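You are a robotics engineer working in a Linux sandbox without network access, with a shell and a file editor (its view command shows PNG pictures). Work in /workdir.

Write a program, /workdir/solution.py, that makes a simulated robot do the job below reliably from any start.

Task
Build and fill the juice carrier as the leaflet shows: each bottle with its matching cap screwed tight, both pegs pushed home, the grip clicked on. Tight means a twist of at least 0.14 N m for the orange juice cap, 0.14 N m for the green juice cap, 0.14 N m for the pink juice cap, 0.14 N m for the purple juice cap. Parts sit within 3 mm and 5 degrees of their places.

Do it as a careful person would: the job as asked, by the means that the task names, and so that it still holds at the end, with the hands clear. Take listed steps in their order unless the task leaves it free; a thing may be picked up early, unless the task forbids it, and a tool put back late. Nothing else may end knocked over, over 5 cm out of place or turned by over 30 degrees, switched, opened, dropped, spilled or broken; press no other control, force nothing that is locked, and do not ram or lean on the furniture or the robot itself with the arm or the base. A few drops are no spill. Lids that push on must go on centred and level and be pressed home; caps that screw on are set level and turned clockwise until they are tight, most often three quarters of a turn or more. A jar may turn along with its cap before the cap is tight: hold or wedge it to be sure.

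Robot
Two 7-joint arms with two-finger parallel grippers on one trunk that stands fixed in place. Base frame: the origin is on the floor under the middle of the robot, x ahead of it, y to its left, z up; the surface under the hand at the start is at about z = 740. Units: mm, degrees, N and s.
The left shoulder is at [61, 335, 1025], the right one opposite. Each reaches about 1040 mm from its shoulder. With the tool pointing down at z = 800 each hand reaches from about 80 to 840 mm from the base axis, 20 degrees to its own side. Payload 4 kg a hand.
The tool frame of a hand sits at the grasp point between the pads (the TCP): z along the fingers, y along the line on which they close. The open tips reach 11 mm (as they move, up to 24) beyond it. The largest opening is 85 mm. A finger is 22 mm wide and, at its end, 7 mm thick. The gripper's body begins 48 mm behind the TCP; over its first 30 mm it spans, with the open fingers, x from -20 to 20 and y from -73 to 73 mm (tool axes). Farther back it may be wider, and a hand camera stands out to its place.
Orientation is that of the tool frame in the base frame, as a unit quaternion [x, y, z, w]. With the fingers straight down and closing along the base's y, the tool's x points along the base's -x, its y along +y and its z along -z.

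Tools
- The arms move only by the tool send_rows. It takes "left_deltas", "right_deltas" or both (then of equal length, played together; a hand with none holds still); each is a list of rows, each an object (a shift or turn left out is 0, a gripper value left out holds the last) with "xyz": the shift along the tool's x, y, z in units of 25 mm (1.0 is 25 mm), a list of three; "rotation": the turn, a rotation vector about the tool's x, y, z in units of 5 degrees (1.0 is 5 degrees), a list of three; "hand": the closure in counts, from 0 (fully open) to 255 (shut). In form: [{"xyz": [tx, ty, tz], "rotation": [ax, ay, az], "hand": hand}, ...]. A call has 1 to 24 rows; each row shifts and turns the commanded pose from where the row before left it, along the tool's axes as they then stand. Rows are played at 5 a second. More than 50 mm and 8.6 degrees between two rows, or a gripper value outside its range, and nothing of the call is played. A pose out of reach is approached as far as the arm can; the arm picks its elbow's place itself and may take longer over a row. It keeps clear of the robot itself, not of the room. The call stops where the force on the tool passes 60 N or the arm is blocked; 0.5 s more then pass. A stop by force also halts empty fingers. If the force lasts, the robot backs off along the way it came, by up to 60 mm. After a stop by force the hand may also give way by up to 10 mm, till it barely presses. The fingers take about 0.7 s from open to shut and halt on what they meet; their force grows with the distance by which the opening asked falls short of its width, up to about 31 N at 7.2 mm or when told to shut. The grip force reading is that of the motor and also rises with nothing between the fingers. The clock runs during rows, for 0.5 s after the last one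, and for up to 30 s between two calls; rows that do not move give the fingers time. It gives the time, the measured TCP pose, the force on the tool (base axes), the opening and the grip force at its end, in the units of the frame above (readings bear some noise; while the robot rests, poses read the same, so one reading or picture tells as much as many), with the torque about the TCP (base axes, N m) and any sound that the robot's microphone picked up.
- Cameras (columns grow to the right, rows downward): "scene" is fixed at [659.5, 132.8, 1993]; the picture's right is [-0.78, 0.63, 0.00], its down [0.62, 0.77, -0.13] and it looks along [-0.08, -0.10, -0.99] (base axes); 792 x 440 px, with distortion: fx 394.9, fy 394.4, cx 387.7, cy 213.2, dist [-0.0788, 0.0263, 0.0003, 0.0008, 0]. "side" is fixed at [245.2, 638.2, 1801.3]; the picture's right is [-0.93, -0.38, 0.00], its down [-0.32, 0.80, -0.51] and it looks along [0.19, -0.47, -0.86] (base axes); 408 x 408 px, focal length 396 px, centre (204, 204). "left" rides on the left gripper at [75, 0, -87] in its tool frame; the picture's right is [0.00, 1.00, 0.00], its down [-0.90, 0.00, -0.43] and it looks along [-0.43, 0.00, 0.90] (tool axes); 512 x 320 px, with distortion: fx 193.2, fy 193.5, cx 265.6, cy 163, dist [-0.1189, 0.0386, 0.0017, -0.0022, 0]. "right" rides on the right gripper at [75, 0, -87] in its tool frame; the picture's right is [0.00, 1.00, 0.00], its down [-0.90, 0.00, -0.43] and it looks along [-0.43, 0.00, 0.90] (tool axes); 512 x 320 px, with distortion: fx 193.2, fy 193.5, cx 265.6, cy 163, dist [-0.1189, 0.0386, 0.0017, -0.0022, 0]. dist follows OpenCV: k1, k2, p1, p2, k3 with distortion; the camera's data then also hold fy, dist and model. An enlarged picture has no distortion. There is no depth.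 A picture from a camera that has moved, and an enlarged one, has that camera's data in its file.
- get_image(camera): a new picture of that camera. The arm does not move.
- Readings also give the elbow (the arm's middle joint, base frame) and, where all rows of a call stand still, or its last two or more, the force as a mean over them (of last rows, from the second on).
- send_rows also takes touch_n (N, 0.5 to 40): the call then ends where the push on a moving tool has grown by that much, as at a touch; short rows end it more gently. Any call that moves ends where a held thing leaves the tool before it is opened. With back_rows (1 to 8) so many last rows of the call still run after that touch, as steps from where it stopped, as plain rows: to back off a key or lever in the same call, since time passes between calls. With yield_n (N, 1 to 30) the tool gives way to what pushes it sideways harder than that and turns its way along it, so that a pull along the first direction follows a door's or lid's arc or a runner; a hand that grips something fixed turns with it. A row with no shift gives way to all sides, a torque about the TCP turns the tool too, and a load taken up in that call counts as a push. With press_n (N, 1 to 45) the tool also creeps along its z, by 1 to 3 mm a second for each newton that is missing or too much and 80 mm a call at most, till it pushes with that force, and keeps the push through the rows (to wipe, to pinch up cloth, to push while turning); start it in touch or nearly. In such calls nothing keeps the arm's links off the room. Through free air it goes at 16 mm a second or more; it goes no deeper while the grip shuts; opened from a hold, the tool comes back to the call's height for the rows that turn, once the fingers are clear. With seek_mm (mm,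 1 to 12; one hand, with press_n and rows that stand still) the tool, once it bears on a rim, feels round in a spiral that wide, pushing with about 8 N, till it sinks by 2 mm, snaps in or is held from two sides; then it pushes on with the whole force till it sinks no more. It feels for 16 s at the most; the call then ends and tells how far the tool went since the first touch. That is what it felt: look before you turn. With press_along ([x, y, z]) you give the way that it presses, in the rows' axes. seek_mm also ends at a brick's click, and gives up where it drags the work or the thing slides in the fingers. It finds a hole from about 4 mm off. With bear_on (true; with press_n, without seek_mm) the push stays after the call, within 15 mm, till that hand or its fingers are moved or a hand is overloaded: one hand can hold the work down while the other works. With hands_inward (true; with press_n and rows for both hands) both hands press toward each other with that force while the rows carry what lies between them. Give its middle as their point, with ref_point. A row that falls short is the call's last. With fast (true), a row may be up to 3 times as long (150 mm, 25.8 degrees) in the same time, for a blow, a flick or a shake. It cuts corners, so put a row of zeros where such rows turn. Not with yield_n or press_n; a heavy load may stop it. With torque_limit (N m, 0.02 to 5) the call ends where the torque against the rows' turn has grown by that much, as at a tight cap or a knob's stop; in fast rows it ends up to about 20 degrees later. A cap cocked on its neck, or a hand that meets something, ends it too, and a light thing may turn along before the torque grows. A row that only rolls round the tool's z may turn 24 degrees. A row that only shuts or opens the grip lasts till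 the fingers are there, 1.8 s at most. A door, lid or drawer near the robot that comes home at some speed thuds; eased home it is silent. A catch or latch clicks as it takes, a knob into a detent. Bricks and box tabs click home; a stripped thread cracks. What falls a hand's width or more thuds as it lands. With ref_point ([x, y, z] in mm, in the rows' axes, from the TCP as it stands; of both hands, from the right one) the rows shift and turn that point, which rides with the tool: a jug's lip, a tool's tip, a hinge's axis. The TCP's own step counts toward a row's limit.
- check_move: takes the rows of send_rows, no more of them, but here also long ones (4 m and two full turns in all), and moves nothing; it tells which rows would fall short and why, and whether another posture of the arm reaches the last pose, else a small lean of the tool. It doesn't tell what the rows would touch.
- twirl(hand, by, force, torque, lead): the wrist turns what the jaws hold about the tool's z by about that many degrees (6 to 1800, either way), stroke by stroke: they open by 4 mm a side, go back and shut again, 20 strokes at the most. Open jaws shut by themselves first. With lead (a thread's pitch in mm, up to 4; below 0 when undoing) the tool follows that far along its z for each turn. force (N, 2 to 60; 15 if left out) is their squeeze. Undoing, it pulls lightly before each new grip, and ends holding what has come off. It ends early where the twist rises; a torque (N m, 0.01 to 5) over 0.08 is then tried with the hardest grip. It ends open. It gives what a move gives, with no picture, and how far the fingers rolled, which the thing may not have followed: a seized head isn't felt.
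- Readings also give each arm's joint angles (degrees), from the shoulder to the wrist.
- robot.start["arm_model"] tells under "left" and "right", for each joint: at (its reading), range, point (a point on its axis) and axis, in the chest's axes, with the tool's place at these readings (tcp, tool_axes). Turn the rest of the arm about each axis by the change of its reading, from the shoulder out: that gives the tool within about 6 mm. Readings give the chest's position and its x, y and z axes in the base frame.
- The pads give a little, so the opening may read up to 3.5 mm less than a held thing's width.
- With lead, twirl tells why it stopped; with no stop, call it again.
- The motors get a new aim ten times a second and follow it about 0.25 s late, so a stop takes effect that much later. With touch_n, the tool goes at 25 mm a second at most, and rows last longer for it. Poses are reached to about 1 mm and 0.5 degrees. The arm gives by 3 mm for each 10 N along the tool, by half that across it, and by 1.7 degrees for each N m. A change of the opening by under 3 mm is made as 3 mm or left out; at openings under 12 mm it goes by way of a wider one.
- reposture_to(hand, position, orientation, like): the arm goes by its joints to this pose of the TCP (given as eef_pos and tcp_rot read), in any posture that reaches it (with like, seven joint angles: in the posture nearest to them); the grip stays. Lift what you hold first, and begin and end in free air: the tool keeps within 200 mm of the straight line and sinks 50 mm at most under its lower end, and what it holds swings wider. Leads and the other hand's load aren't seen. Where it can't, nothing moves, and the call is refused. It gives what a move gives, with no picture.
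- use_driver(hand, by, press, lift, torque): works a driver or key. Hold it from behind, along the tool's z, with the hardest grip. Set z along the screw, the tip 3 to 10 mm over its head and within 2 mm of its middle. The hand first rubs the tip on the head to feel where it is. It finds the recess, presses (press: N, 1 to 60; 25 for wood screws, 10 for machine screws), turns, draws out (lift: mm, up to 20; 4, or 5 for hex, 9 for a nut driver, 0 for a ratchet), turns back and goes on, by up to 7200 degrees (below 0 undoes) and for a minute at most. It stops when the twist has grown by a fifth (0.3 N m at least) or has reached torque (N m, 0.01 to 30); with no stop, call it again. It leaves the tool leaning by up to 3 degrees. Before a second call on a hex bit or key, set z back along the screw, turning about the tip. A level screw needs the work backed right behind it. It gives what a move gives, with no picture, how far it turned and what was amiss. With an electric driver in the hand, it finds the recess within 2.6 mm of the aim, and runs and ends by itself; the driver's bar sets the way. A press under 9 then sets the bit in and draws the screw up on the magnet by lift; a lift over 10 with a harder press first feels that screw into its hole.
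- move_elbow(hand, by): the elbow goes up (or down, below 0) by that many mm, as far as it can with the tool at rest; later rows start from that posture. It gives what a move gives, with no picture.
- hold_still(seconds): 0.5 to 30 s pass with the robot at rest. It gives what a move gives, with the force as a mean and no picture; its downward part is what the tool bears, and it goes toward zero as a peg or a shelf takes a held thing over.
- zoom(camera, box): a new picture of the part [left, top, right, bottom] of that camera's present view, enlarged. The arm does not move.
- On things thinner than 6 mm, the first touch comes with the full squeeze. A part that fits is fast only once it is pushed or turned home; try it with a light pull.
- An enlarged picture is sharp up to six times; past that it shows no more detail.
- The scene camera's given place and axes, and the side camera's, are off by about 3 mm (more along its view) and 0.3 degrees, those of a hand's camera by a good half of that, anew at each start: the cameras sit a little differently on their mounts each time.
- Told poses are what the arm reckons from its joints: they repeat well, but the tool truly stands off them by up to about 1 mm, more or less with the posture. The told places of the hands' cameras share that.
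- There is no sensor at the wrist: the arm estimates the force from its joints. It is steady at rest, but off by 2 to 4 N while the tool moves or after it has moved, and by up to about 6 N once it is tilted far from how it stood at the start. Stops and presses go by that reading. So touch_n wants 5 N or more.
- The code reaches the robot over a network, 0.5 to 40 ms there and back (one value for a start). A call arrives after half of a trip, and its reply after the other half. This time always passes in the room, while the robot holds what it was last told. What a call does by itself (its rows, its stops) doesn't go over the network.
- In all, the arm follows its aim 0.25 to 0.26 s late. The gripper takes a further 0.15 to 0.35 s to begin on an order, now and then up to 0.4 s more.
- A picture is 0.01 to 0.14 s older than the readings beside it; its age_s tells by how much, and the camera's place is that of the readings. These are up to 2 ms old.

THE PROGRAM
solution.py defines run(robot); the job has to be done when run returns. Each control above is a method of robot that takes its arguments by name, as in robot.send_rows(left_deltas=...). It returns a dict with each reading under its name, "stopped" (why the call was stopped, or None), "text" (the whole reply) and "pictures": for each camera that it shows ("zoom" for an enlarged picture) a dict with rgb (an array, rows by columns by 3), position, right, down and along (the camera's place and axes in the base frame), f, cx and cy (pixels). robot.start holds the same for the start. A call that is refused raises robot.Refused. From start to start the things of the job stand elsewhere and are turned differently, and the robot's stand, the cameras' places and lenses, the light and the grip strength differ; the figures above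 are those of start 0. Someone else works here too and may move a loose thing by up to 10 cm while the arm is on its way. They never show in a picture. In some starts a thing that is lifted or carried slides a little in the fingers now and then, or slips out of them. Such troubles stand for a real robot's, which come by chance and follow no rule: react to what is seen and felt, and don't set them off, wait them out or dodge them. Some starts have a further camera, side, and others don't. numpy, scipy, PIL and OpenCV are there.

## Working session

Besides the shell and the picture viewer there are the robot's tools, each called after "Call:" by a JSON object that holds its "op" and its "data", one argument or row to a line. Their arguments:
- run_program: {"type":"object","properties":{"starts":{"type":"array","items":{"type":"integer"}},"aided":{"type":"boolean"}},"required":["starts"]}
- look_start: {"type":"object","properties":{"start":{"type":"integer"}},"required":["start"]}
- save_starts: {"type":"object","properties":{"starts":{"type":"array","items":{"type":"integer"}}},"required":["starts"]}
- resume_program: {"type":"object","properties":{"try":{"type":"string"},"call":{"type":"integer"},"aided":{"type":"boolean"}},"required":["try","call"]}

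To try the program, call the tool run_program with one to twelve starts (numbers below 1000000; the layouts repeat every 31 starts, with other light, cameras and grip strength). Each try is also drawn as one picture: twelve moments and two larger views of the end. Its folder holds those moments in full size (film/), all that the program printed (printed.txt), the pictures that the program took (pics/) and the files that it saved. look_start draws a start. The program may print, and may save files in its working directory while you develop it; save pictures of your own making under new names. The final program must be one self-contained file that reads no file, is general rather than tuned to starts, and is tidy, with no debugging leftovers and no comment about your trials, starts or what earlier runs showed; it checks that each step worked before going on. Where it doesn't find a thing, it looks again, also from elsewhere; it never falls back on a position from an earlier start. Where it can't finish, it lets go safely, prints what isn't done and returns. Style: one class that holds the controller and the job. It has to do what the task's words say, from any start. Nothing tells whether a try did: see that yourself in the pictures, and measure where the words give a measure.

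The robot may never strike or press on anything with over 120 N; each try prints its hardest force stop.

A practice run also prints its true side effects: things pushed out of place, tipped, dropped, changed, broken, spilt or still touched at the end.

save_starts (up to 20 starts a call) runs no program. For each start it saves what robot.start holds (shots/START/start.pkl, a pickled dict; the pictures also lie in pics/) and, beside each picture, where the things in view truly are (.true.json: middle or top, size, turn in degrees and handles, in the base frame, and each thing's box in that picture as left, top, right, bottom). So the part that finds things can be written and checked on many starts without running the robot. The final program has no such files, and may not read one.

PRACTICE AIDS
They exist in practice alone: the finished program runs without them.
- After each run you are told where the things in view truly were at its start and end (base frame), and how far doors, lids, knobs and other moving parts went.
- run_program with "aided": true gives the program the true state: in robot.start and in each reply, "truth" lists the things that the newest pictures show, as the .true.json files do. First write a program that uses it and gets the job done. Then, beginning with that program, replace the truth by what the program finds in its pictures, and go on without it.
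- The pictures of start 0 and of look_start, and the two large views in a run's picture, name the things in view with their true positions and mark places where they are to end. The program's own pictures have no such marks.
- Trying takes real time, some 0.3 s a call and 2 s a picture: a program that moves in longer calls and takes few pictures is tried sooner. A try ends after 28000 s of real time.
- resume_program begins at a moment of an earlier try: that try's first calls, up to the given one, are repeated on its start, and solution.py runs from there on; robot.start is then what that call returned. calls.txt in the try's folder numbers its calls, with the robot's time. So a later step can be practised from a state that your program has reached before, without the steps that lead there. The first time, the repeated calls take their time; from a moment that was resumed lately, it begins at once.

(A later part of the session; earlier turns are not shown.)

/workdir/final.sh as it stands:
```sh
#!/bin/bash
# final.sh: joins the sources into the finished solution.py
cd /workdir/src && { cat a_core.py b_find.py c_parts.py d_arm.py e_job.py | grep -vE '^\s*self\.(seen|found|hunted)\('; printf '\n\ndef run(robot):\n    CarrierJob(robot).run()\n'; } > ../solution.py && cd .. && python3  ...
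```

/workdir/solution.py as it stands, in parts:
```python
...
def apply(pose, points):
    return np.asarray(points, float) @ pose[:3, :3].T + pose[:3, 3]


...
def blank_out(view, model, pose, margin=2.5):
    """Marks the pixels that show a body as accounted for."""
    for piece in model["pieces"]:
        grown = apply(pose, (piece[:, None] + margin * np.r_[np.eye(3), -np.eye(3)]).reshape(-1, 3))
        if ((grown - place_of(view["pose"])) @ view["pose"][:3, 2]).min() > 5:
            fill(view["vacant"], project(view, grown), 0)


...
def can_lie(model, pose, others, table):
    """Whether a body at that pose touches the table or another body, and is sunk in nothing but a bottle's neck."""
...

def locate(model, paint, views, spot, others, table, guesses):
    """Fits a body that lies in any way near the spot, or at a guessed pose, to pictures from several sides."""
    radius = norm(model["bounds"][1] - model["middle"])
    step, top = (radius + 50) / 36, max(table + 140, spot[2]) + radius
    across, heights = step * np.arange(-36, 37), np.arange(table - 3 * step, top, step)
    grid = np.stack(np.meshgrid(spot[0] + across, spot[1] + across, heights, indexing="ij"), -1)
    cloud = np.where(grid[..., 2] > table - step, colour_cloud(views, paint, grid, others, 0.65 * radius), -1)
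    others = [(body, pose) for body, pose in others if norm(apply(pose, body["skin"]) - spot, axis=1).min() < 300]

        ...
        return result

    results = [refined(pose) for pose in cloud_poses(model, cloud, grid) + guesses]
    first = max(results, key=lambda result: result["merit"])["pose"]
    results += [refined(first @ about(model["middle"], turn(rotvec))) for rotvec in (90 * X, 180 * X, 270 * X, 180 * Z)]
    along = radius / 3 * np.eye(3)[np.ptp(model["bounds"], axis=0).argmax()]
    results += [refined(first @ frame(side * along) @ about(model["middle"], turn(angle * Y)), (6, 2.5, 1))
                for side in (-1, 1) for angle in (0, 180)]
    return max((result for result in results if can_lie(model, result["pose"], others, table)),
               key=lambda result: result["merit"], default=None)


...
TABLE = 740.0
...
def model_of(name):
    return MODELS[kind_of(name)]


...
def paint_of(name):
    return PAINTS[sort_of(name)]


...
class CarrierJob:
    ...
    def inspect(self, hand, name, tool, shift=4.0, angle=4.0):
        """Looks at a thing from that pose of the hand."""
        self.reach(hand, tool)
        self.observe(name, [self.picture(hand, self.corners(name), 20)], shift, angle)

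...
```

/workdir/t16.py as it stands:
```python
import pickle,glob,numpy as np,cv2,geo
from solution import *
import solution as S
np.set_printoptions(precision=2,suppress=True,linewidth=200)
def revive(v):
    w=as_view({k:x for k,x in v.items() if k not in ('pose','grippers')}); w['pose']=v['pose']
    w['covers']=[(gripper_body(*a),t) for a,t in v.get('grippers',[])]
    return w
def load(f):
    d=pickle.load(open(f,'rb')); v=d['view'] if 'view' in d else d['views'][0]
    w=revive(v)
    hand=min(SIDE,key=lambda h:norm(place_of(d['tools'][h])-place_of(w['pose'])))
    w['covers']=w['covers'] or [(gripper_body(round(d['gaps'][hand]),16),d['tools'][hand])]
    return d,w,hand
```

```bash
cd /workdir && sed -n '/def hunted/,/def /p' src/dev.py; ls runs/0[4-6]*/f*_hunt_*.jpg | wc -l; cat hunts.py
```

```text
    def hunted(self, name, views, spot, res):
        if views: self.draw("hunt " + name, views, res)
        self.dump(name=name, views=views, spot=spot, new=res and res["pose"], truth=getattr(self, "truth", []))
        log(f"  f{self.n:03d} HUNT {name} at {spot.round()} views {len(views)}:", res and f"sup {res['support']:.2f}/{res['count']} col {res['share']:.2f} mid {apply(res['pose'], model_of(name)['middle']).round(1)} up {res['pose'][2, :3].round(2)}", f"cpu {time.process_time():.0f}")

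    def seen(self, name, views, res):
269
import sys,glob,pickle,time,os
os.environ['OMP_NUM_THREADS']='1'; os.environ['OPENBLAS_NUM_THREADS']='1'
from t16 import *
from multiprocessing import Pool
REV={v:k for k,v in TRUE.items()}
def cases():
    out=[]
    for f in sorted(glob.glob('runs/03[4-9]_*/f*_hunt_*.jpg')+glob.glob('runs/04*_*/f*_hunt_*.jpg')):
        out.append(f[:f.index('_hunt_')]+'.pkl')
    return out
def one(f):
    cv2.setNumThreads(1)
    d=pickle.load(open(f,'rb')); name=d['name']; views=[revive(v) for v in d['views']]
    tn=REV.get(name) or {'peg':'locking peg'}.get(kind_of(name),sort_of(name))
    tr=[np.array(t['centre'],float) for t in d['truth'] if t['name']==tn]
    near=min(tr,key=lambda c:norm(c-d['spot'])) if tr else None
    for v in views:
        for o,p in d['things'].items():
            if paint_of(o)==paint_of(name): blank_out(v,model_of(o),p)
    t=time.time()
    r=locate(model_of(name),paint_of(name),views,d['spot'],[(model_of(o),p) for o,p in d['things'].items()],TABLE)
    s=f"{f[5:]:24s} {name:14s} off {norm(near[:2]-d['spot'][:2]) if tr else -1:4.0f} "
    if r:
        if name=='grip': r['pose']=rolled_right(MODELS[name],views,r['pose'],[(model_of(o),p) for o,p in d['things'].items()])
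        mid=apply(r['pose'],model_of(name)['middle'])
        s+=f"sup {r['support']:.2f}/{r['count']:4d} col {r["share"]:.2f} M {r["merit"]/max(80,r["count"]):.2f} err {norm(mid-near) if tr else -1:5.1f} up {r['pose'][2,:3].round(2)}"
    return s+f" {time.time()-t:.0f}s"
if __name__=='__main__':
    C=[c for c in cases() if all(a in c+pickle.load(open(c,"rb"))["name"] for a in sys.argv[1:])]
    with Pool(2) as p:
        for s in p.imap(one,C): print(s,flush=True)
```

```bash
cd /workdir && cat > hunts4.py <<'EOF'
import sys,glob,pickle,time,os,inspect
os.environ['OMP_NUM_THREADS']='1'; os.environ['OPENBLAS_NUM_THREADS']='1'
from t16 import *
import solution
from multiprocessing import Pool
src=inspect.getsource(solution.locate)
src=src[:src.index("    return max((result for result in results if can_lie(")]+'''    pick=lambda rs: max((r for r in rs if can_lie(model, r["pose"], others, table)), key=lambda r: r["merit"], default=None)
    return pick(results[:-4]), pick(results)
'''
exec(src.replace('def locate','def locate2'),solution.__dict__)
def one(f):
    cv2.setNumThreads(1)
    d=pickle.load(open(f,'rb')); name=d['name']
    views=[revive(v) for v in d['views']]
    if len(views)<2: return None
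    for v in views:
        for o,p in d['things'].items():
            if paint_of(o)==paint_of(name): blank_out(v,model_of(o),p)
    others=[(model_of(o),p) for o,p in d['things'].items()]
    a,b=solution.locate2(model_of(name),paint_of(name),views,d['spot'],others,TABLE,[])
    s=f"{f[5:]:26s} {name:14s}"
    if a is b: return 'same'
    for r in (a,b):
        if r: s+=f" | {'OK' if r['merit']>0.08*max(100,r['count']) else '--'} {r['support']:.2f}/{r['count']:4d} col {r['share']:.2f} {apply(r['pose'],model_of(name)['middle']).round().astype(int).tolist()} up {r['pose'][2,2]:5.2f}"
        else: s+=" | None"
    return s
if __name__=='__main__':
    C=[f[:f.index('_hunt_')]+'.pkl' for f in sorted(glob.glob('runs/049_*/f*_hunt_*.jpg')+glob.glob('runs/05[6-9]_*/f*_hunt_*.jpg')+glob.glob('runs/055_*/f*_hunt_*.jpg')[::3])]
    print(len(C))
    with Pool(2) as p:
        for s in p.imap(one,C):
            if s: print(s,flush=True)
EOF
timeout 570 python3 hunts4.py > tmp/h4.txt; grep -c same tmp/h4.txt; grep -v same tmp/h4.txt
```

```text
93
130
049_start40307/f101.pkl    green bottle   | OK 0.75/ 600 col 0.70 [589, -81, 764] up -0.00 | OK 0.75/ 599 col 0.70 [589, -81, 764] up -0.00
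049_start7132/f038.pkl     plain slat 2   | OK 0.93/ 625 col 1.00 [456, 451, 754] up -1.00 | OK 0.93/ 625 col 0.99 [456, 451, 754] up -1.00
055_start52299/f115.pkl    orange cap     | OK 0.65/ 214 col 0.92 [439, -30, 870] up  1.00 | OK 0.66/ 214 col 0.92 [439, -30, 870] up  1.00
055_start52299/f121.pkl    orange cap     | OK 0.74/ 247 col 0.98 [455, 451, 747] up  1.00 | OK 0.75/ 247 col 0.98 [455, 451, 747] up  1.00
055_start54595/f034.pkl    plain slat 1   | -- 0.36/ 621 col 0.53 [401, 9, 799] up -0.32 | -- 0.39/ 531 col 0.29 [431, 8, 795] up  0.36
055_start54595/f040.pkl    plain slat 1   | -- 0.30/ 534 col 0.30 [419, 23, 760] up -0.06 | -- 0.31/ 470 col 0.29 [409, 4, 762] up -0.10
056_start51151/f104.pkl    pink cap       | OK 0.66/ 244 col 0.95 [401, 5, 870] up  1.00 | OK 0.67/ 244 col 0.99 [400, 5, 870] up  1.00
056_start52299/f035.pkl    plain slat 2   | -- 0.49/ 506 col 0.30 [373, -3, 763] up -0.14 | -- 0.53/ 364 col 0.30 [367, 1, 762] up -0.26
056_start52299/f093.pkl    orange bottle  | -- 0.31/ 327 col 0.55 [432, 5, 812] up  0.45 | OK 0.74/ 264 col 0.71 [432, -23, 811] up  1.00
056_start52299/f098.pkl    orange bottle  | None | OK 0.69/ 264 col 0.69 [432, -23, 811] up  1.00
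056_start52299/f100.pkl    orange bottle  | None | OK 0.67/ 263 col 0.70 [432, -24, 811] up  1.00
056_start52299/f102.pkl    orange bottle  | -- 0.40/ 395 col 0.60 [425, 5, 816] up  0.37 | -- 0.43/ 282 col 0.59 [423, 9, 809] up -0.27
056_start52299/f104.pkl    orange bottle  | -- 0.38/ 444 col 0.49 [418, 5, 813] up -0.27 | -- 0.48/ 458 col 0.58 [419, 12, 816] up -0.05
056_start52299/f108.pkl    orange bottle  | -- 0.31/ 350 col 0.59 [429, -32, 802] up  0.07 | OK 0.70/ 263 col 0.71 [432, -23, 811] up  1.00
056_start52299/f110.pkl    orange bottle  | -- 0.51/ 278 col 0.68 [431, -25, 803] up -1.00 | OK 0.76/ 312 col 0.70 [431, -23, 811] up  1.00
056_start52299/f112.pkl    orange bottle  | -- 0.36/ 369 col 0.50 [431, -1, 813] up  0.85 | -- 0.37/ 247 col 0.55 [422, 5, 799] up  0.53
056_start52299/f114.pkl    orange bottle  | None | OK 0.70/ 268 col 0.69 [431, -23, 811] up  1.00
056_start54595/f023.pkl    plain slat 1   | OK 0.65/ 662 col 0.59 [360, 4, 792] up -0.82 | OK 0.79/ 688 col 0.60 [357, 13, 799] up -0.82
056_start54595/f091.pkl    purple bottle  | OK 0.75/ 321 col 0.53 [395, -19, 811] up  1.00 | OK 0.75/ 322 col 0.54 [395, -19, 811] up  1.00
056_start54595/f121.pkl    green bottle   | -- 0.43/ 308 col 0.71 [443, 54, 810] up  0.99 | OK 0.67/ 278 col 0.74 [445, 59, 811] up  1.00
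056_start54595/f122.pkl    green bottle   | None | -- 0.43/ 347 col 0.59 [443, 51, 817] up  0.95
056_start54595/f124.pkl    green bottle   | OK 0.72/ 312 col 0.68 [444, 60, 811] up  1.00 | OK 0.73/ 313 col 0.67 [444, 60, 811] up  1.00
057_start100001/f061.pkl   divider        | OK 0.81/ 815 col 0.96 [455, 401, 771] up  1.00 | OK 0.81/ 815 col 0.96 [455, 401, 771] up  1.00
057_start101151/f077.pkl   orange bottle  | -- 0.44/ 620 col 0.68 [532, -213, 799] up  1.00 | OK 0.76/ 618 col 0.68 [533, -213, 800] up  1.00
057_start101151/f078.pkl   orange bottle  | OK 0.73/ 647 col 0.69 [533, -213, 799] up  1.00 | OK 0.73/ 647 col 0.69 [533, -213, 799] up  1.00
057_start101151/f139.pkl   peg 2          | OK 0.82/ 337 col 0.96 [652, 188, 748] up  1.00 | OK 0.82/ 337 col 0.96 [652, 188, 748] up  1.00
057_start52299/f144.pkl    orange cap     | OK 0.70/ 248 col 0.82 [417, -18, 870] up  1.00 | OK 0.71/ 246 col 0.82 [417, -18, 870] up  1.00
057_start56891/f174.pkl    grip           | OK 0.66/ 573 col 0.83 [380, 216, 750] up  1.00 | OK 0.66/ 573 col 0.83 [380, 216, 750] up  1.00
057_start99999/f005.pkl    pink cap       | OK 0.56/ 242 col 0.92 [453, -150, 747] up  1.00 | OK 0.56/ 242 col 0.93 [453, -150, 747] up  1.00
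057_start99999/f104.pkl    green bottle   | -- 0.42/ 553 col 0.68 [553, -448, 799] up  1.00 | OK 0.70/ 587 col 0.71 [554, -449, 799] up  1.00
057_start99999/f110.pkl    green bottle   | -- 0.48/ 516 col 0.68 [555, -446, 798] up  1.00 | OK 0.73/ 632 col 0.66 [555, -449, 800] up  1.00
057_start99999/f121.pkl    green bottle   | OK 0.79/ 593 col 0.63 [555, -450, 800] up  1.00 | OK 0.80/ 607 col 0.62 [555, -450, 799] up  1.00
058_start100002/f020.pkl   plain slat 1   | OK 0.79/ 503 col 0.97 [325, 29, 746] up -0.17 | OK 0.73/ 611 col 0.96 [325, 29, 744] up  0.01
058_start205046/f096.pkl   purple cap     | OK 0.78/ 247 col 0.97 [357, -324, 747] up  1.00 | OK 0.79/ 247 col 0.97 [357, -324, 747] up  1.00
058_start52299/f032.pkl    plain slat 2   | -- 0.55/ 484 col 0.30 [408, -19, 767] up -0.24 | -- 0.56/ 463 col 0.30 [397, -22, 767] up  0.24
058_start52299/f093.pkl    orange bottle  | None | -- 0.34/ 229 col 0.61 [464, -29, 824] up -0.79
058_start52299/f123.pkl    orange cap     | OK 0.58/ 237 col 0.99 [465, -25, 870] up  1.00 | OK 0.62/ 239 col 0.98 [465, -25, 870] up  1.00
```

```bash
cd /workdir
./final.sh && wc -l solution.py && cp solution.py tmp/solution_run063.py && grep -nE "start ?[0-9]|trial|debug|TODO|pickle|open\(" solution.py | head; df -h /workdir | tail -1
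```

```text
ok 2234
2233 solution.py
/dev/vda        252G   21G   61G  25% /
```

Call:
{"op": "run_program", "data": {
  "starts": [77555,78703,79851,80999,82147,83295,84443,85591,86739,87887,89035,90183]
}}

```text
start 77555: the program ran to its end; ended at 1640 s after 756 calls; force stops 0; side effects: none; picture: runs/063_start77555/film.png
truly, at the start (base frame, mm): carrier base middle [577.0, 119.0, 779.0], turned -101.0 degrees; plain slat middle [590.0, 356.0, 767.0], turned -80.0 degrees; green slat middle [555.0, 350.0, 767.0], turned -80.0 degrees; plain slat middle [659.0, 368.0, 767.0], turned -80.0 degrees; green slat middle [624.0, 362.0, 767.0], turned -80.0 degrees; cross divider middle [693.0, 374.0, 782.0], turned -80.0 degrees; handle board middle [733.0, 380.0, 844.0], turned -80.0 degrees; locking peg middle [486.0, 279.0, 748.0], turned -74.0 degrees; locking peg middle [430.0, 267.0, 748.0], turned -31.0 degrees; mango juice bottle middle [562.0, -140.0, 799.0], turned 12.0 degrees; lime juice bottle middle [676.0, -298.0, 799.0], turned -21.0 degrees; guava juice bottle middle [714.0, 127.0, 799.0], turned -69.0 degrees; grape juice bottle middle [420.0, 65.0, 799.0], turned -104.0 degrees; orange juice cap middle [702.0, -113.0, 747.0], turned 118.0 degrees; green juice cap middle [502.0, -256.0, 747.0], turned -164.0 degrees; pink juice cap middle [477.0, -47.0, 747.0], turned 135.0 degrees
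truly, at the end (base frame, mm): carrier base middle [441.0, 3.0, 779.0], turned -95.0 degrees; plain slat middle [379.0, 8.0, 767.0], turned -95.0 degrees; green slat middle [379.0, 8.0, 797.0], turned -94.0 degrees; plain slat middle [504.0, -1.0, 767.0], turned -95.0 degrees; green slat middle [504.0, -1.0, 797.0], turned -95.0 degrees; cross divider middle [441.0, 3.0, 782.0], turned -5.0 degrees; handle board middle [441.0, 3.0, 844.0], turned -95.0 degrees; locking peg middle [446.0, 73.0, 799.0], turned 86.0 degrees; locking peg middle [436.0, -67.0, 800.0], turned -95.0 degrees; mango juice bottle middle [472.0, -32.0, 811.0], turned 84.0 degrees; lime juice bottle middle [478.0, 33.0, 811.0], turned -6.0 degrees; guava juice bottle middle [411.0, 37.0, 811.0], turned -96.0 degrees; grape juice bottle middle [406.0, -26.0, 811.0], turned -96.0 degrees; orange juice cap middle [472.0, -32.0, 865.0], turned -8.0 degrees; green juice cap middle [478.0, 33.0, 865.0], turned 100.0 degrees; pink juice cap middle [411.0, 37.0, 865.0], turned 70.0 degrees
placing the base: the fingers missed the base
grip: the grip slipped out of the fingers
The carrier is built and filled.

start 78703: the program ran to its end; ended at 1547 s after 728 calls; force stops 0; side effects: none; picture: runs/063_start78703/film.png
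truly, at the start (base frame, mm): carrier base middle [558.0, -23.0, 779.0], turned 4.0 degrees; plain slat middle [701.0, 202.0, 767.0], turned -91.0 degrees; green slat middle [666.0, 202.0, 767.0], turned -91.0 degrees; plain slat middle [771.0, 200.0, 767.0], turned -91.0 degrees; green slat middle [736.0, 201.0, 767.0], turned -91.0 degrees; cross divider middle [806.0, 199.0, 782.0], turned -91.0 degrees; handle board middle [846.0, 198.0, 844.0], turned -91.0 degrees; locking peg middle [583.0, 109.0, 748.0], turned -84.0 degrees; locking peg middle [520.0, 92.0, 748.0], turned -175.0 degrees; mango juice bottle middle [454.0, -199.0, 799.0], turned 69.0 degrees; lime juice bottle middle [658.0, -316.0, 799.0], turned 175.0 degrees; guava juice bottle middle [775.0, 19.0, 799.0], turned -178.0 degrees; grape juice bottle middle [690.0, -425.0, 799.0], turned 98.0 degrees; orange juice cap middle [475.0, -269.0, 747.0], turned 179.0 degrees; green juice cap middle [804.0, -477.0, 747.0], turned -50.0 degrees; pink juice cap middle [718.0, -230.0, 747.0], turned -14.0 degrees
truly, at the end (base frame, mm): carrier base middle [425.0, -21.0, 779.0], turned 93.0 degrees; plain slat middle [362.0, -24.0, 767.0], turned -87.0 degrees; green slat middle [362.0, -24.0, 797.0], turned -87.0 degrees; plain slat middle [487.0, -18.0, 767.0], turned -87.0 degrees; green slat middle [487.0, -18.0, 797.0], turned -87.0 degrees; cross divider middle [425.0, -21.0, 782.0], turned 3.0 degrees; handle board middle [425.0, -21.0, 844.0], turned -87.0 degrees; locking peg middle [422.0, 49.0, 800.0], turned 93.0 degrees; locking peg middle [428.0, -91.0, 800.0], turned -88.0 degrees; mango juice bottle middle [460.0, -51.0, 811.0], turned 91.0 degrees; lime juice bottle middle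 [456.0, 12.0, 811.0], turned -89.0 degrees; guava juice bottle middle [389.0, 8.0, 811.0], turned -89.0 degrees; grape juice bottle middle [392.0, -54.0, 811.0], turned -178.0 degrees; orange juice cap middle [460.0, -51.0, 865.0], turned 121.0 degrees; green juice cap middle [456.0, 12.0, 865.0], turned -19.0 degrees; pink juice cap middle [389.0, 8.0, 865.0], turned -42.0 degrees
The carrier is built and filled.

start 79851: the program ran to its end; ended at 1546 s after 731 calls; force stops 0; side effects: none; picture: runs/063_start79851/film.png
truly, at the start (base frame, mm): carrier base middle [502.0, 111.0, 779.0], turned -179.0 degrees; plain slat middle [595.0, 390.0, 767.0], turned -92.0 degrees; green slat middle [560.0, 391.0, 767.0], turned -92.0 degrees; plain slat middle [665.0, 388.0, 767.0], turned -92.0 degrees; green slat middle [630.0, 389.0, 767.0], turned -92.0 degrees; cross divider middle [700.0, 387.0, 782.0], turned -92.0 degrees; handle board middle [740.0, 386.0, 844.0], turned -92.0 degrees; locking peg middle [510.0, 302.0, 748.0], turned -86.0 degrees; locking peg middle [853.0, 508.0, 748.0], turned -44.0 degrees; mango juice bottle middle [690.0, 143.0, 799.0], turned 95.0 degrees; lime juice bottle middle [381.0, -34.0, 799.0], turned 54.0 degrees; guava juice bottle middle [608.0, -116.0, 799.0], turned 81.0 degrees; grape juice bottle middle [404.0, -259.0, 799.0], turned 79.0 degrees; orange juice cap middle [714.0, -222.0, 747.0], turned 141.0 degrees; green juice cap middle [706.0, -12.0, 747.0], turned 42.0 degrees; pink juice cap middle [549.0, -205.0, 747.0], turned 20.0 degrees
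truly, at the end (base frame, mm): carrier base middle [446.0, 2.0, 779.0], turned -89.0 degrees; plain slat middle [383.0, 1.0, 767.0], turned -89.0 degrees; green slat middle [383.0, 1.0, 797.0], turned -89.0 degrees; plain slat middle [508.0, 2.0, 767.0], turned -89.0 degrees; green slat middle [508.0, 2.0, 797.0], turned -89.0 degrees; cross divider middle [446.0, 2.0, 782.0], turned -179.0 degrees; handle board middle [445.0, 1.0, 844.0], turned -89.0 degrees; locking peg middle [447.0, -69.0, 800.0], turned -90.0 degrees; locking peg middle [444.0, 72.0, 800.0], turned 91.0 degrees; mango juice bottle middle [480.0, -29.0, 811.0], turned 179.0 degrees; lime juice bottle middle [477.0, 34.0, 811.0], turned 89.0 degrees; guava juice bottle middle [411.0, 33.0, 811.0], turned 89.0 degrees; grape juice bottle middle [413.0, -31.0, 811.0], turned 90.0 degrees; orange juice cap middle [480.0, -29.0, 865.0], turned 21.0 degrees; green juice cap middle [477.0, 34.0, 865.0], turned 73.0 degrees; pink juice cap middle [411.0, 33.0, 865.0], turned -11.0 degrees
The carrier is built and filled.

start 80999: the program ran to its end; ended at 1515 s after 719 calls; force stops 0; side effects: none; picture: runs/063_start80999/film.png
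truly, at the start (base frame, mm): carrier base middle [615.0, 92.0, 779.0], turned -149.0 degrees; plain slat middle [679.0, 307.0, 767.0], turned -101.0 degrees; green slat middle [645.0, 314.0, 767.0], turned -101.0 degrees; plain slat middle [748.0, 294.0, 767.0], turned -101.0 degrees; green slat middle [714.0, 301.0, 767.0], turned -101.0 degrees; cross divider middle [782.0, 288.0, 782.0], turned -101.0 degrees; handle board middle [822.0, 281.0, 844.0], turned -101.0 degrees; locking peg middle [815.0, 449.0, 748.0], turned -13.0 degrees; locking peg middle [478.0, 478.0, 748.0], turned -96.0 degrees; mango juice bottle middle [773.0, -24.0, 799.0], turned -67.0 degrees; lime juice bottle middle [638.0, -119.0, 799.0], turned 13.0 degrees; guava juice bottle middle [698.0, -357.0, 799.0], turned -5.0 degrees; grape juice bottle middle [551.0, -255.0, 799.0], turned -179.0 degrees; orange juice cap middle [736.0, -218.0, 747.0], turned 133.0 degrees; green juice cap middle [470.0, -107.0, 747.0], turned -68.0 degrees; pink juice cap middle [473.0, -215.0, 747.0], turned -133.0 degrees
truly, at the end (base frame, mm): carrier base middle [447.0, 30.0, 779.0], turned -95.0 degrees; plain slat middle [385.0, 35.0, 767.0], turned -95.0 degrees; green slat middle [385.0, 35.0, 797.0], turned -95.0 degrees; plain slat middle [510.0, 25.0, 767.0], turned -95.0 degrees; green slat middle [510.0, 25.0, 797.0], turned -95.0 degrees; cross divider middle [448.0, 30.0, 782.0], turned 175.0 degrees; handle board middle [447.0, 30.0, 844.0], turned -95.0 degrees; locking peg middle [441.0, -40.0, 800.0], turned -95.0 degrees; locking peg middle [453.0, 100.0, 800.0], turned 86.0 degrees; mango juice bottle middle [479.0, -4.0, 811.0], turned -6.0 degrees; lime juice bottle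 middle [482.0, 59.0, 811.0], turned 85.0 degrees; guava juice bottle middle [416.0, 65.0, 811.0], turned 84.0 degrees; grape juice bottle middle [411.0, 1.0, 811.0], turned -96.0 degrees; orange juice cap middle [479.0, -4.0, 865.0], turned 97.0 degrees; green juice cap middle [482.0, 59.0, 865.0], turned -103.0 degrees; pink juice cap middle [416.0, 65.0, 865.0], turned 130.0 degrees
grip: the fingers missed the grip
The carrier is built and filled.

start 82147: the program ran to its end; ended at 1588 s after 773 calls; force stops 0; side effects: none; picture: runs/063_start82147/film.png
truly, at the start (base frame, mm): carrier base middle [534.0, -25.0, 779.0], turned -45.0 degrees; plain slat middle [591.0, 248.0, 767.0], turned -90.0 degrees; green slat middle [556.0, 248.0, 767.0], turned -90.0 degrees; plain slat middle [661.0, 247.0, 767.0], turned -90.0 degrees; green slat middle [626.0, 247.0, 767.0], turned -90.0 degrees; cross divider middle [696.0, 247.0, 782.0], turned -90.0 degrees; handle board middle [736.0, 247.0, 844.0], turned -90.0 degrees; locking peg middle [738.0, 377.0, 748.0], turned -2.0 degrees; locking peg middle [537.0, 131.0, 748.0], turned -72.0 degrees; mango juice bottle middle [741.0, -1.0, 799.0], turned -44.0 degrees; lime juice bottle middle [664.0, -192.0, 799.0], turned 32.0 degrees; guava juice bottle middle [774.0, -312.0, 799.0], turned 161.0 degrees; grape juice bottle middle [426.0, -176.0, 799.0], turned 85.0 degrees; orange juice cap middle [601.0, -400.0, 747.0], turned 122.0 degrees; green juice cap middle [525.0, -250.0, 747.0], turned 6.0 degrees; pink juice cap middle [658.0, -312.0, 747.0], turned 122.0 degrees
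truly, at the end (base frame, mm): carrier base middle [445.0, 7.0, 779.0], turned 95.0 degrees; plain slat middle [507.0, 11.0, 767.0], turned -85.0 degrees; green slat middle [507.0, 11.0, 797.0], turned -85.0 degrees; plain slat middle [382.0, 2.0, 767.0], turned -85.0 degrees; green slat middle [382.0, 1.0, 797.0], turned -85.0 degrees; cross divider middle [445.0, 7.0, 782.0], turned 5.0 degrees; handle board middle [444.0, 7.0, 844.0], turned -85.0 degrees; locking peg middle [439.0, 77.0, 800.0], turned 95.0 degrees; locking peg middle [450.0, -63.0, 799.0], turned -86.0 degrees; mango juice bottle middle [409.0, 36.0, 811.0], turned 4.0 degrees; lime juice bottle middle [415.0, -27.0, 811.0], turned 94.0 degrees; guava juice bottle middle [480.0, -22.0, 811.0], turned -177.0 degrees; grape juice bottle middle [476.0, 41.0, 811.0], turned 93.0 degrees; orange juice cap middle [409.0, 36.0, 865.0], turned -24.0 degrees; green juice cap middle [415.0, -27.0, 865.0], turned -80.0 degrees; pink juice cap middle [480.0, -22.0, 865.0], turned 36.0 degrees
The carrier is built and filled.

start 83295: the program ran to its end; ended at 1517 s after 728 calls; force stops 0; side effects: none; picture: runs/063_start83295/film.png
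truly, at the start (base frame, mm): carrier base middle [521.0, -74.0, 779.0], turned 1.0 degrees; plain slat middle [633.0, 86.0, 767.0], turned -84.0 degrees; green slat middle [599.0, 83.0, 767.0], turned -84.0 degrees; plain slat middle [703.0, 94.0, 767.0], turned -84.0 degrees; green slat middle [668.0, 90.0, 767.0], turned -84.0 degrees; cross divider middle [738.0, 97.0, 782.0], turned -84.0 degrees; handle board middle [778.0, 102.0, 844.0], turned -84.0 degrees; locking peg middle [573.0, 223.0, 748.0], turned -3.0 degrees; locking peg middle [672.0, 313.0, 748.0], turned 150.0 degrees; mango juice bottle middle [529.0, -212.0, 799.0], turned 90.0 degrees; lime juice bottle middle [702.0, -206.0, 799.0], turned 164.0 degrees; guava juice bottle middle [680.0, -443.0, 799.0], turned 175.0 degrees; grape juice bottle middle [779.0, -308.0, 799.0], turned -1.0 degrees; orange juice cap middle [723.0, -111.0, 747.0], turned 164.0 degrees; green juice cap middle [608.0, -390.0, 747.0], turned -128.0 degrees; pink juice cap middle [408.0, -273.0, 747.0], turned -126.0 degrees
truly, at the end (base frame, mm): carrier base middle [447.0, -3.0, 779.0], turned 87.0 degrees; plain slat middle [384.0, 0.0, 767.0], turned -93.0 degrees; green slat middle [384.0, 0.0, 797.0], turned -93.0 degrees; plain slat middle [509.0, -6.0, 767.0], turned -93.0 degrees; green slat middle [509.0, -6.0, 797.0], turned -93.0 degrees; cross divider middle [447.0, -3.0, 782.0], turned -3.0 degrees; handle board middle [447.0, -3.0, 844.0], turned -93.0 degrees; locking peg middle [443.0, -73.0, 799.0], turned -93.0 degrees; locking peg middle [450.0, 67.0, 800.0], turned 87.0 degrees; mango juice bottle middle [479.0, -37.0, 811.0], turned 176.0 degrees; lime juice bottle middle [482.0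, 28.0, 811.0], turned 176.0 degrees; guava juice bottle middle [415.0, 31.0, 811.0], turned -94.0 degrees; grape juice bottle middle [412.0, -33.0, 811.0], turned 86.0 degrees; orange juice cap middle [479.0, -37.0, 865.0], turned 100.0 degrees; green juice cap middle [482.0, 28.0, 865.0], turned 167.0 degrees; pink juice cap middle [415.0, 31.0, 865.0], turned 169.0 degrees
The carrier is built and filled.

start 84443: the program ran to its end; ended at 1532 s after 735 calls; force stops 0; side effects: none; picture: runs/063_start84443/film.png
truly, at the start (base frame, mm): carrier base middle [431.0, 1.0, 779.0], turned 144.0 degrees; plain slat middle [496.0, 346.0, 767.0], turned -106.0 degrees; green slat middle [463.0, 355.0, 767.0], turned -106.0 degrees; plain slat middle [564.0, 326.0, 767.0], turned -106.0 degrees; green slat middle [530.0, 336.0, 767.0], turned -106.0 degrees; cross divider middle [597.0, 316.0, 782.0], turned -106.0 degrees; handle board middle [636.0, 305.0, 844.0], turned -106.0 degrees; locking peg middle [836.0, 365.0, 748.0], turned -148.0 degrees; locking peg middle [547.0, 180.0, 748.0], turned 15.0 degrees; mango juice bottle middle [837.0, -356.0, 799.0], turned 159.0 degrees; lime juice bottle middle [406.0, -291.0, 799.0], turned 84.0 degrees; guava juice bottle middle [754.0, -107.0, 799.0], turned 130.0 degrees; grape juice bottle middle [413.0, -179.0, 799.0], turned -95.0 degrees; orange juice cap middle [641.0, -90.0, 747.0], turned 150.0 degrees; green juice cap middle [717.0, 52.0, 747.0], turned -135.0 degrees; pink juice cap middle [580.0, -416.0, 747.0], turned -175.0 degrees
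truly, at the end (base frame, mm): carrier base middle [441.0, -7.0, 779.0], turned -90.0 degrees; plain slat middle [504.0, -7.0, 767.0], turned 90.0 degrees; green slat middle [503.0, -7.0, 797.0], turned 90.0 degrees; plain slat middle [378.0, -8.0, 767.0], turned 90.0 degrees; green slat middle [378.0, -7.0, 797.0], turned 90.0 degrees; cross divider middle [441.0, -7.0, 782.0], turned -180.0 degrees; handle board middle [441.0, -7.0, 844.0], turned -90.0 degrees; locking peg middle [441.0, 63.0, 800.0], turned 91.0 degrees; locking peg middle [441.0, -77.0, 800.0], turned -90.0 degrees; mango juice bottle middle [408.0, 25.0, 811.0], turned -91.0 degrees; lime juice bottle middle [409.0, -39.0, 811.0], turned 179.0 degrees; guava juice bottle middle [475.0, -38.0, 811.0], turned 90.0 degrees; grape juice bottle middle [475.0, 26.0, 811.0], turned -91.0 degrees; orange juice cap middle [408.0, 25.0, 865.0], turned 180.0 degrees; green juice cap middle [409.0, -39.0, 865.0], turned -135.0 degrees; pink juice cap middle [475.0, -38.0, 865.0], turned -114.0 degrees
The carrier is built and filled.

start 85591: the program ran to its end; ended at 1523 s after 715 calls; force stops 0; side effects: none; picture: runs/063_start85591/film.png
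truly, at the start (base frame, mm): carrier base middle [422.0, -170.0, 779.0], turned -35.0 degrees; plain slat middle [633.0, 298.0, 767.0], turned -101.0 degrees; green slat middle [598.0, 304.0, 767.0], turned -101.0 degrees; plain slat middle [702.0, 284.0, 767.0], turned -101.0 degrees; green slat middle [667.0, 291.0, 767.0], turned -101.0 degrees; cross divider middle [736.0, 278.0, 782.0], turned -101.0 degrees; handle board middle [775.0, 270.0, 844.0], turned -101.0 degrees; locking peg middle [556.0, 567.0, 748.0], turned 132.0 degrees; locking peg middle [511.0, 270.0, 748.0], turned -5.0 degrees; mango juice bottle middle [533.0, 94.0, 799.0], turned -21.0 degrees; lime juice bottle middle [693.0, 60.0, 799.0], turned -17.0 degrees; guava juice bottle middle [769.0, -467.0, 799.0], turned 80.0 degrees; grape juice bottle middle [690.0, -120.0, 799.0], turned 160.0 degrees; orange juice cap middle [571.0, -277.0, 747.0], turned -49.0 degrees; green juice cap middle [694.0, -192.0, 747.0], turned 100.0 degrees; pink juice cap middle [697.0, -333.0, 747.0], turned 83.0 degrees
truly, at the end (base frame, mm): carrier base middle [441.0, 3.0, 779.0], turned 95.0 degrees; plain slat middle [504.0, 7.0, 767.0], turned -85.0 degrees; green slat middle [504.0, 8.0, 797.0], turned -85.0 degrees; plain slat middle [379.0, -3.0, 767.0], turned -85.0 degrees; green slat middle [379.0, -3.0, 797.0], turned -85.0 degrees; cross divider middle [442.0, 3.0, 782.0], turned -175.0 degrees; handle board middle [441.0, 3.0, 844.0], turned -85.0 degrees; locking peg middle [436.0, 73.0, 799.0], turned 95.0 degrees; locking peg middle [447.0, -67.0, 800.0], turned -86.0 degrees; mango juice bottle middle [405.0, 32.0, 811.0], turned 3.0 degrees; lime juice bottle middle [412.0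, -30.0, 811.0], turned 4.0 degrees; guava juice bottle middle [479.0, -26.0, 811.0], turned 93.0 degrees; grape juice bottle middle [472.0, 38.0, 811.0], turned -177.0 degrees; orange juice cap middle [405.0, 32.0, 865.0], turned -76.0 degrees; green juice cap middle [412.0, -30.0, 865.0], turned 73.0 degrees; pink juice cap middle [479.0, -26.0, 865.0], turned 26.0 degrees
The carrier is built and filled.

start 86739: the program ran to its end; ended at 1543 s after 739 calls; force stops 0; side effects: none; picture: runs/063_start86739/film.png
truly, at the start (base frame, mm): carrier base middle [597.0, 28.0, 779.0], turned 74.0 degrees; plain slat middle [644.0, 234.0, 767.0], turned -89.0 degrees; green slat middle [609.0, 233.0, 767.0], turned -89.0 degrees; plain slat middle [714.0, 234.0, 767.0], turned -89.0 degrees; green slat middle [679.0, 234.0, 767.0], turned -89.0 degrees; cross divider middle [749.0, 235.0, 782.0], turned -89.0 degrees; handle board middle [789.0, 235.0, 844.0], turned -89.0 degrees; locking peg middle [419.0, 110.0, 748.0], turned -38.0 degrees; locking peg middle [637.0, 333.0, 748.0], turned 8.0 degrees; mango juice bottle middle [723.0, -162.0, 799.0], turned -4.0 degrees; lime juice bottle middle [616.0, -385.0, 799.0], turned -167.0 degrees; guava juice bottle middle [545.0, -147.0, 799.0], turned -101.0 degrees; grape juice bottle middle [762.0, -29.0, 799.0], turned 177.0 degrees; orange juice cap middle [642.0, -295.0, 747.0], turned -58.0 degrees; green juice cap middle [804.0, -163.0, 747.0], turned 46.0 degrees; pink juice cap middle [636.0, -207.0, 747.0], turned 29.0 degrees
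truly, at the end (base frame, mm): carrier base middle [445.0, -19.0, 779.0], turned 86.0 degrees; plain slat middle [382.0, -15.0, 767.0], turned -94.0 degrees; green slat middle [382.0, -15.0, 797.0], turned -94.0 degrees; plain slat middle [507.0, -23.0, 767.0], turned -94.0 degrees; green slat middle [507.0, -23.0, 797.0], turned -94.0 degrees; cross divider middle [445.0, -19.0, 782.0], turned -4.0 degrees; handle board middle [445.0, -19.0, 844.0], turned -94.0 degrees; locking peg middle [440.0, -89.0, 800.0], turned -94.0 degrees; locking peg middle [449.0, 52.0, 800.0], turned 87.0 degrees; mango juice bottle middle [478.0, -53.0, 811.0], turned -6.0 degrees; lime juice bottle middle [480.0, 11.0, 811.0], turned -96.0 degrees; guava juice bottle middle [413.0, 15.0, 811.0], turned -95.0 degrees; grape juice bottle middle [411.0, -47.0, 811.0], turned 175.0 degrees; orange juice cap middle [478.0, -53.0, 865.0], turned -127.0 degrees; green juice cap middle [480.0, 11.0, 865.0], turned 40.0 degrees; pink juice cap middle [413.0, 15.0, 865.0], turned -65.0 degrees
The carrier is built and filled.

start 87887: the program ran to its end; ended at 1498 s after 723 calls; force stops 0; side effects: none; picture: runs/063_start87887/film.png
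truly, at the start (base frame, mm): carrier base middle [709.0, 112.0, 779.0], turned -81.0 degrees; plain slat middle [560.0, 326.0, 767.0], turned -83.0 degrees; green slat middle [526.0, 322.0, 767.0], turned -83.0 degrees; plain slat middle [630.0, 334.0, 767.0], turned -83.0 degrees; green slat middle [595.0, 330.0, 767.0], turned -83.0 degrees; cross divider middle [665.0, 338.0, 782.0], turned -83.0 degrees; handle board middle [704.0, 342.0, 844.0], turned -83.0 degrees; locking peg middle [567.0, 226.0, 748.0], turned -170.0 degrees; locking peg middle [777.0, 474.0, 748.0], turned 18.0 degrees; mango juice bottle middle [704.0, -121.0, 799.0], turned 63.0 degrees; lime juice bottle middle [571.0, 70.0, 799.0], turned 169.0 degrees; guava juice bottle middle [636.0, -19.0, 799.0], turned 112.0 degrees; grape juice bottle middle [678.0, -371.0, 799.0], turned 155.0 degrees; orange juice cap middle [663.0, -219.0, 747.0], turned 41.0 degrees; green juice cap middle [587.0, -372.0, 747.0], turned -125.0 degrees; pink juice cap middle [392.0, -131.0, 747.0], turned -127.0 degrees
truly, at the end (base frame, mm): carrier base middle [401.0, 23.0, 779.0], turned -86.0 degrees; plain slat middle [339.0, 18.0, 767.0], turned -86.0 degrees; green slat middle [339.0, 18.0, 797.0], turned -86.0 degrees; plain slat middle [464.0, 27.0, 767.0], turned -86.0 degrees; green slat middle [464.0, 27.0, 797.0], turned -86.0 degrees; cross divider middle [401.0, 23.0, 782.0], turned 4.0 degrees; handle board middle [401.0, 23.0, 844.0], turned -86.0 degrees; locking peg middle [406.0, -47.0, 800.0], turned -86.0 degrees; locking peg middle [396.0, 93.0, 800.0], turned 94.0 degrees; mango juice bottle middle [437.0, -6.0, 811.0], turned 92.0 degrees; lime juice bottle middle [433.0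, 58.0, 811.0], turned -178.0 degrees; guava juice bottle middle [366.0, 52.0, 811.0], turned -176.0 degrees; grape juice bottle middle [371.0, -11.0, 811.0], turned -177.0 degrees; orange juice cap middle [437.0, -6.0, 865.0], turned 14.0 degrees; green juice cap middle [433.0, 58.0, 865.0], turned -154.0 degrees; pink juice cap middle [366.0, 52.0, 865.0], turned -153.0 degrees
The carrier is built and filled.

start 89035: the program ran to its end; ended at 1605 s after 724 calls; force stops 0; side effects: none; picture: runs/063_start89035/film.png
truly, at the start (base frame, mm): carrier base middle [641.0, 122.0, 779.0], turned 173.0 degrees; plain slat middle [626.0, 298.0, 767.0], turned -82.0 degrees; green slat middle [591.0, 293.0, 767.0], turned -82.0 degrees; plain slat middle [695.0, 308.0, 767.0], turned -82.0 degrees; green slat middle [660.0, 303.0, 767.0], turned -82.0 degrees; cross divider middle [730.0, 313.0, 782.0], turned -82.0 degrees; handle board middle [769.0, 318.0, 844.0], turned -82.0 degrees; locking peg middle [539.0, 465.0, 748.0], turned 62.0 degrees; locking peg middle [616.0, 415.0, 748.0], turned -18.0 degrees; mango juice bottle middle [558.0, -50.0, 799.0], turned 87.0 degrees; lime juice bottle middle [778.0, 120.0, 799.0], turned -115.0 degrees; guava juice bottle middle [623.0, -233.0, 799.0], turned -162.0 degrees; grape juice bottle middle [555.0, -134.0, 799.0], turned 77.0 degrees; orange juice cap middle [736.0, -71.0, 747.0], turned -88.0 degrees; green juice cap middle [418.0, -36.0, 747.0], turned 56.0 degrees; pink juice cap middle [725.0, -280.0, 747.0], turned -73.0 degrees
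truly, at the end (base frame, mm): carrier base middle [551.0, 26.0, 779.0], turned -98.0 degrees; plain slat middle [613.0, 17.0, 767.0], turned -98.0 degrees; green slat middle [613.0, 17.0, 797.0], turned -98.0 degrees; plain slat middle [489.0, 35.0, 767.0], turned -98.0 degrees; green slat middle [489.0, 35.0, 797.0], turned -98.0 degrees; cross divider middle [551.0, 26.0, 782.0], turned -8.0 degrees; handle board middle [551.0, 27.0, 844.0], turned -98.0 degrees; locking peg middle [561.0, 96.0, 800.0], turned 82.0 degrees; locking peg middle [540.0, -43.0, 800.0], turned -99.0 degrees; mango juice bottle middle [523.0, 62.0, 811.0], turned 81.0 degrees; lime juice bottle middle [514.0, -1.0, 811.0], turned 170.0 degrees; guava juice bottle middle [580.0, -10.0, 811.0], turned -100.0 degrees; grape juice bottle middle [590.0, 53.0, 811.0], turned 81.0 degrees; orange juice cap middle [523.0, 62.0, 865.0], turned 54.0 degrees; green juice cap middle [514.0, -1.0, 865.0], turned 48.0 degrees; pink juice cap middle [580.0, -10.0, 865.0], turned -113.0 degrees
The carrier is built and filled.

start 90183: the program ran to its end; ended at 1671 s after 790 calls; force stops 0; side effects: none; picture: runs/063_start90183/film.png
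truly, at the start (base frame, mm): carrier base middle [621.0, 45.0, 779.0], turned -133.0 degrees; plain slat middle [512.0, 263.0, 767.0], turned -96.0 degrees; green slat middle [478.0, 267.0, 767.0], turned -96.0 degrees; plain slat middle [582.0, 256.0, 767.0], turned -96.0 degrees; green slat middle [547.0, 260.0, 767.0], turned -96.0 degrees; cross divider middle [617.0, 253.0, 782.0], turned -96.0 degrees; handle board middle [657.0, 248.0, 844.0], turned -96.0 degrees; locking peg middle [812.0, 329.0, 748.0], turned -2.0 degrees; locking peg middle [527.0, 434.0, 748.0], turned 2.0 degrees; mango juice bottle middle [591.0, -102.0, 799.0], turned -87.0 degrees; lime juice bottle middle [387.0, -142.0, 799.0], turned 122.0 degrees; guava juice bottle middle [783.0, 76.0, 799.0], turned 172.0 degrees; grape juice bottle middle [589.0, -396.0, 799.0], turned 117.0 degrees; orange juice cap middle [762.0, -395.0, 747.0], turned -52.0 degrees; green juice cap middle [663.0, -169.0, 747.0], turned 28.0 degrees; pink juice cap middle [555.0, -212.0, 747.0], turned 103.0 degrees
truly, at the end (base frame, mm): carrier base middle [420.0, 8.0, 779.0], turned -82.0 degrees; plain slat middle [358.0, -1.0, 767.0], turned -82.0 degrees; green slat middle [358.0, -1.0, 797.0], turned -82.0 degrees; plain slat middle [482.0, 16.0, 767.0], turned -82.0 degrees; green slat middle [482.0, 17.0, 797.0], turned -82.0 degrees; cross divider middle [421.0, 8.0, 782.0], turned 8.0 degrees; handle board middle [420.0, 8.0, 844.0], turned -82.0 degrees; locking peg middle [430.0, -62.0, 800.0], turned -83.0 degrees; locking peg middle [410.0, 77.0, 800.0], turned 98.0 degrees; mango juice bottle middle [459.0, -19.0, 811.0], turned 7.0 degrees; lime juice bottle middle [450.0,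 45.0, 811.0], turned -173.0 degrees; guava juice bottle middle [383.0, 34.0, 811.0], turned 97.0 degrees; grape juice bottle middle [392.0, -28.0, 811.0], turned 97.0 degrees; orange juice cap middle [459.0, -19.0, 865.0], turned -165.0 degrees; green juice cap middle [450.0, 45.0, 865.0], turned -87.0 degrees; pink juice cap middle [383.0, 34.0, 865.0], turned -11.0 degrees
purple bottle: the purple bottle does not go in
The carrier is built and filled.
```

```bash
cd /workdir; cat verify.py; R=($(ls -d runs/063_*)); for i in 0 1 2; do python3 verify.py ${R[@]:$((4*i)):4}; cp tmp/verify.png tmp/verify$i.png; done
```

```text
"""verify.py runs...: the leaflet, last close-ups and the last frame of each try"""
import sys,glob,json,numpy as np,cv2
rows=[]
def fitto(im,w,h):
    s=min(w/im.shape[1],h/im.shape[0]); im=cv2.resize(im,None,fx=s,fy=s,interpolation=cv2.INTER_CUBIC if s>1 else cv2.INTER_AREA)
    o=np.zeros((h,w,3),np.uint8); o[:im.shape[0],:im.shape[1]]=im[:h,:w]; return o
def proj(d,P):
    v=P-np.array(d['position']); z=v@np.array(d['along'])
    return np.stack([d['cx']+d['f']*(v@np.array(d['right']))/z,d['cy']+d['f']*(v@np.array(d['down']))/z],-1).astype(np.float32)
for run in sys.argv[1:]:
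    fs=sorted(glob.glob(f'runs/{run}/pics/*zoom.json'),key=lambda f:int(f.split('/')[-1].split('_')[0])); ds=[json.load(open(f)) for f in fs]
    hand=[f for f,d in zip(fs,ds) if d['position'][2]<1400]
    scene=[(f,d) for f,d in zip(fs,ds) if d['position'][2]>1400]
    x,y=np.meshgrid(np.arange(1100,740,-1.),np.arange(400,-400,-1.),indexing='ij'); P=np.dstack([x,y,np.full_like(x,790)])
    top=np.zeros(x.shape+(3,),np.uint8)
    first=[(f,d) for f,d in scene if f<hand[0]][:14]
    for f,d in first:
        im=cv2.imread(f[:-4]+'png'); uv=proj(d,P); ok=(uv>0).all(2)&(uv<np.array(im.shape[1::-1])-1).all(2)
        top[ok]=cv2.remap(im,uv[...,0],uv[...,1],cv2.INTER_CUBIC)[ok]
    ims=[fitto(top,530,240)]+[fitto(cv2.imread(f[:-4]+'png'),380,240) for f in (hand[-2],hand[-1])]
    row=np.hstack(ims); cv2.putText(row,run,(4,16),0,0.6,(0,255,255),2); rows.append(row)
cv2.imwrite('tmp/verify.png',np.vstack(rows))
Traceback (most recent call last):
  File "/workdir/verify.py", line 20, in <module>
    ims=[fitto(top,530,240)]+[fitto(cv2.imread(f[:-4]+'png'),380,240) for f in (hand[-2],hand[-1])]
                                                                                ~~~~^^^^
IndexError: list index out of range
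Traceback (most recent call last):
  File "/workdir/verify.py", line 20, in <module>
    ims=[fitto(top,530,240)]+[fitto(cv2.imread(f[:-4]+'png'),380,240) for f in (hand[-2],hand[-1])]
                                                                                ~~~~^^^^
IndexError: list index out of range
Traceback (most recent call last):
  File "/workdir/verify.py", line 20, in <module>
    ims=[fitto(top,530,240)]+[fitto(cv2.imread(f[:-4]+'png'),380,240) for f in (hand[-2],hand[-1])]
                                                                                ~~~~^^^^
IndexError: list index out of range
```

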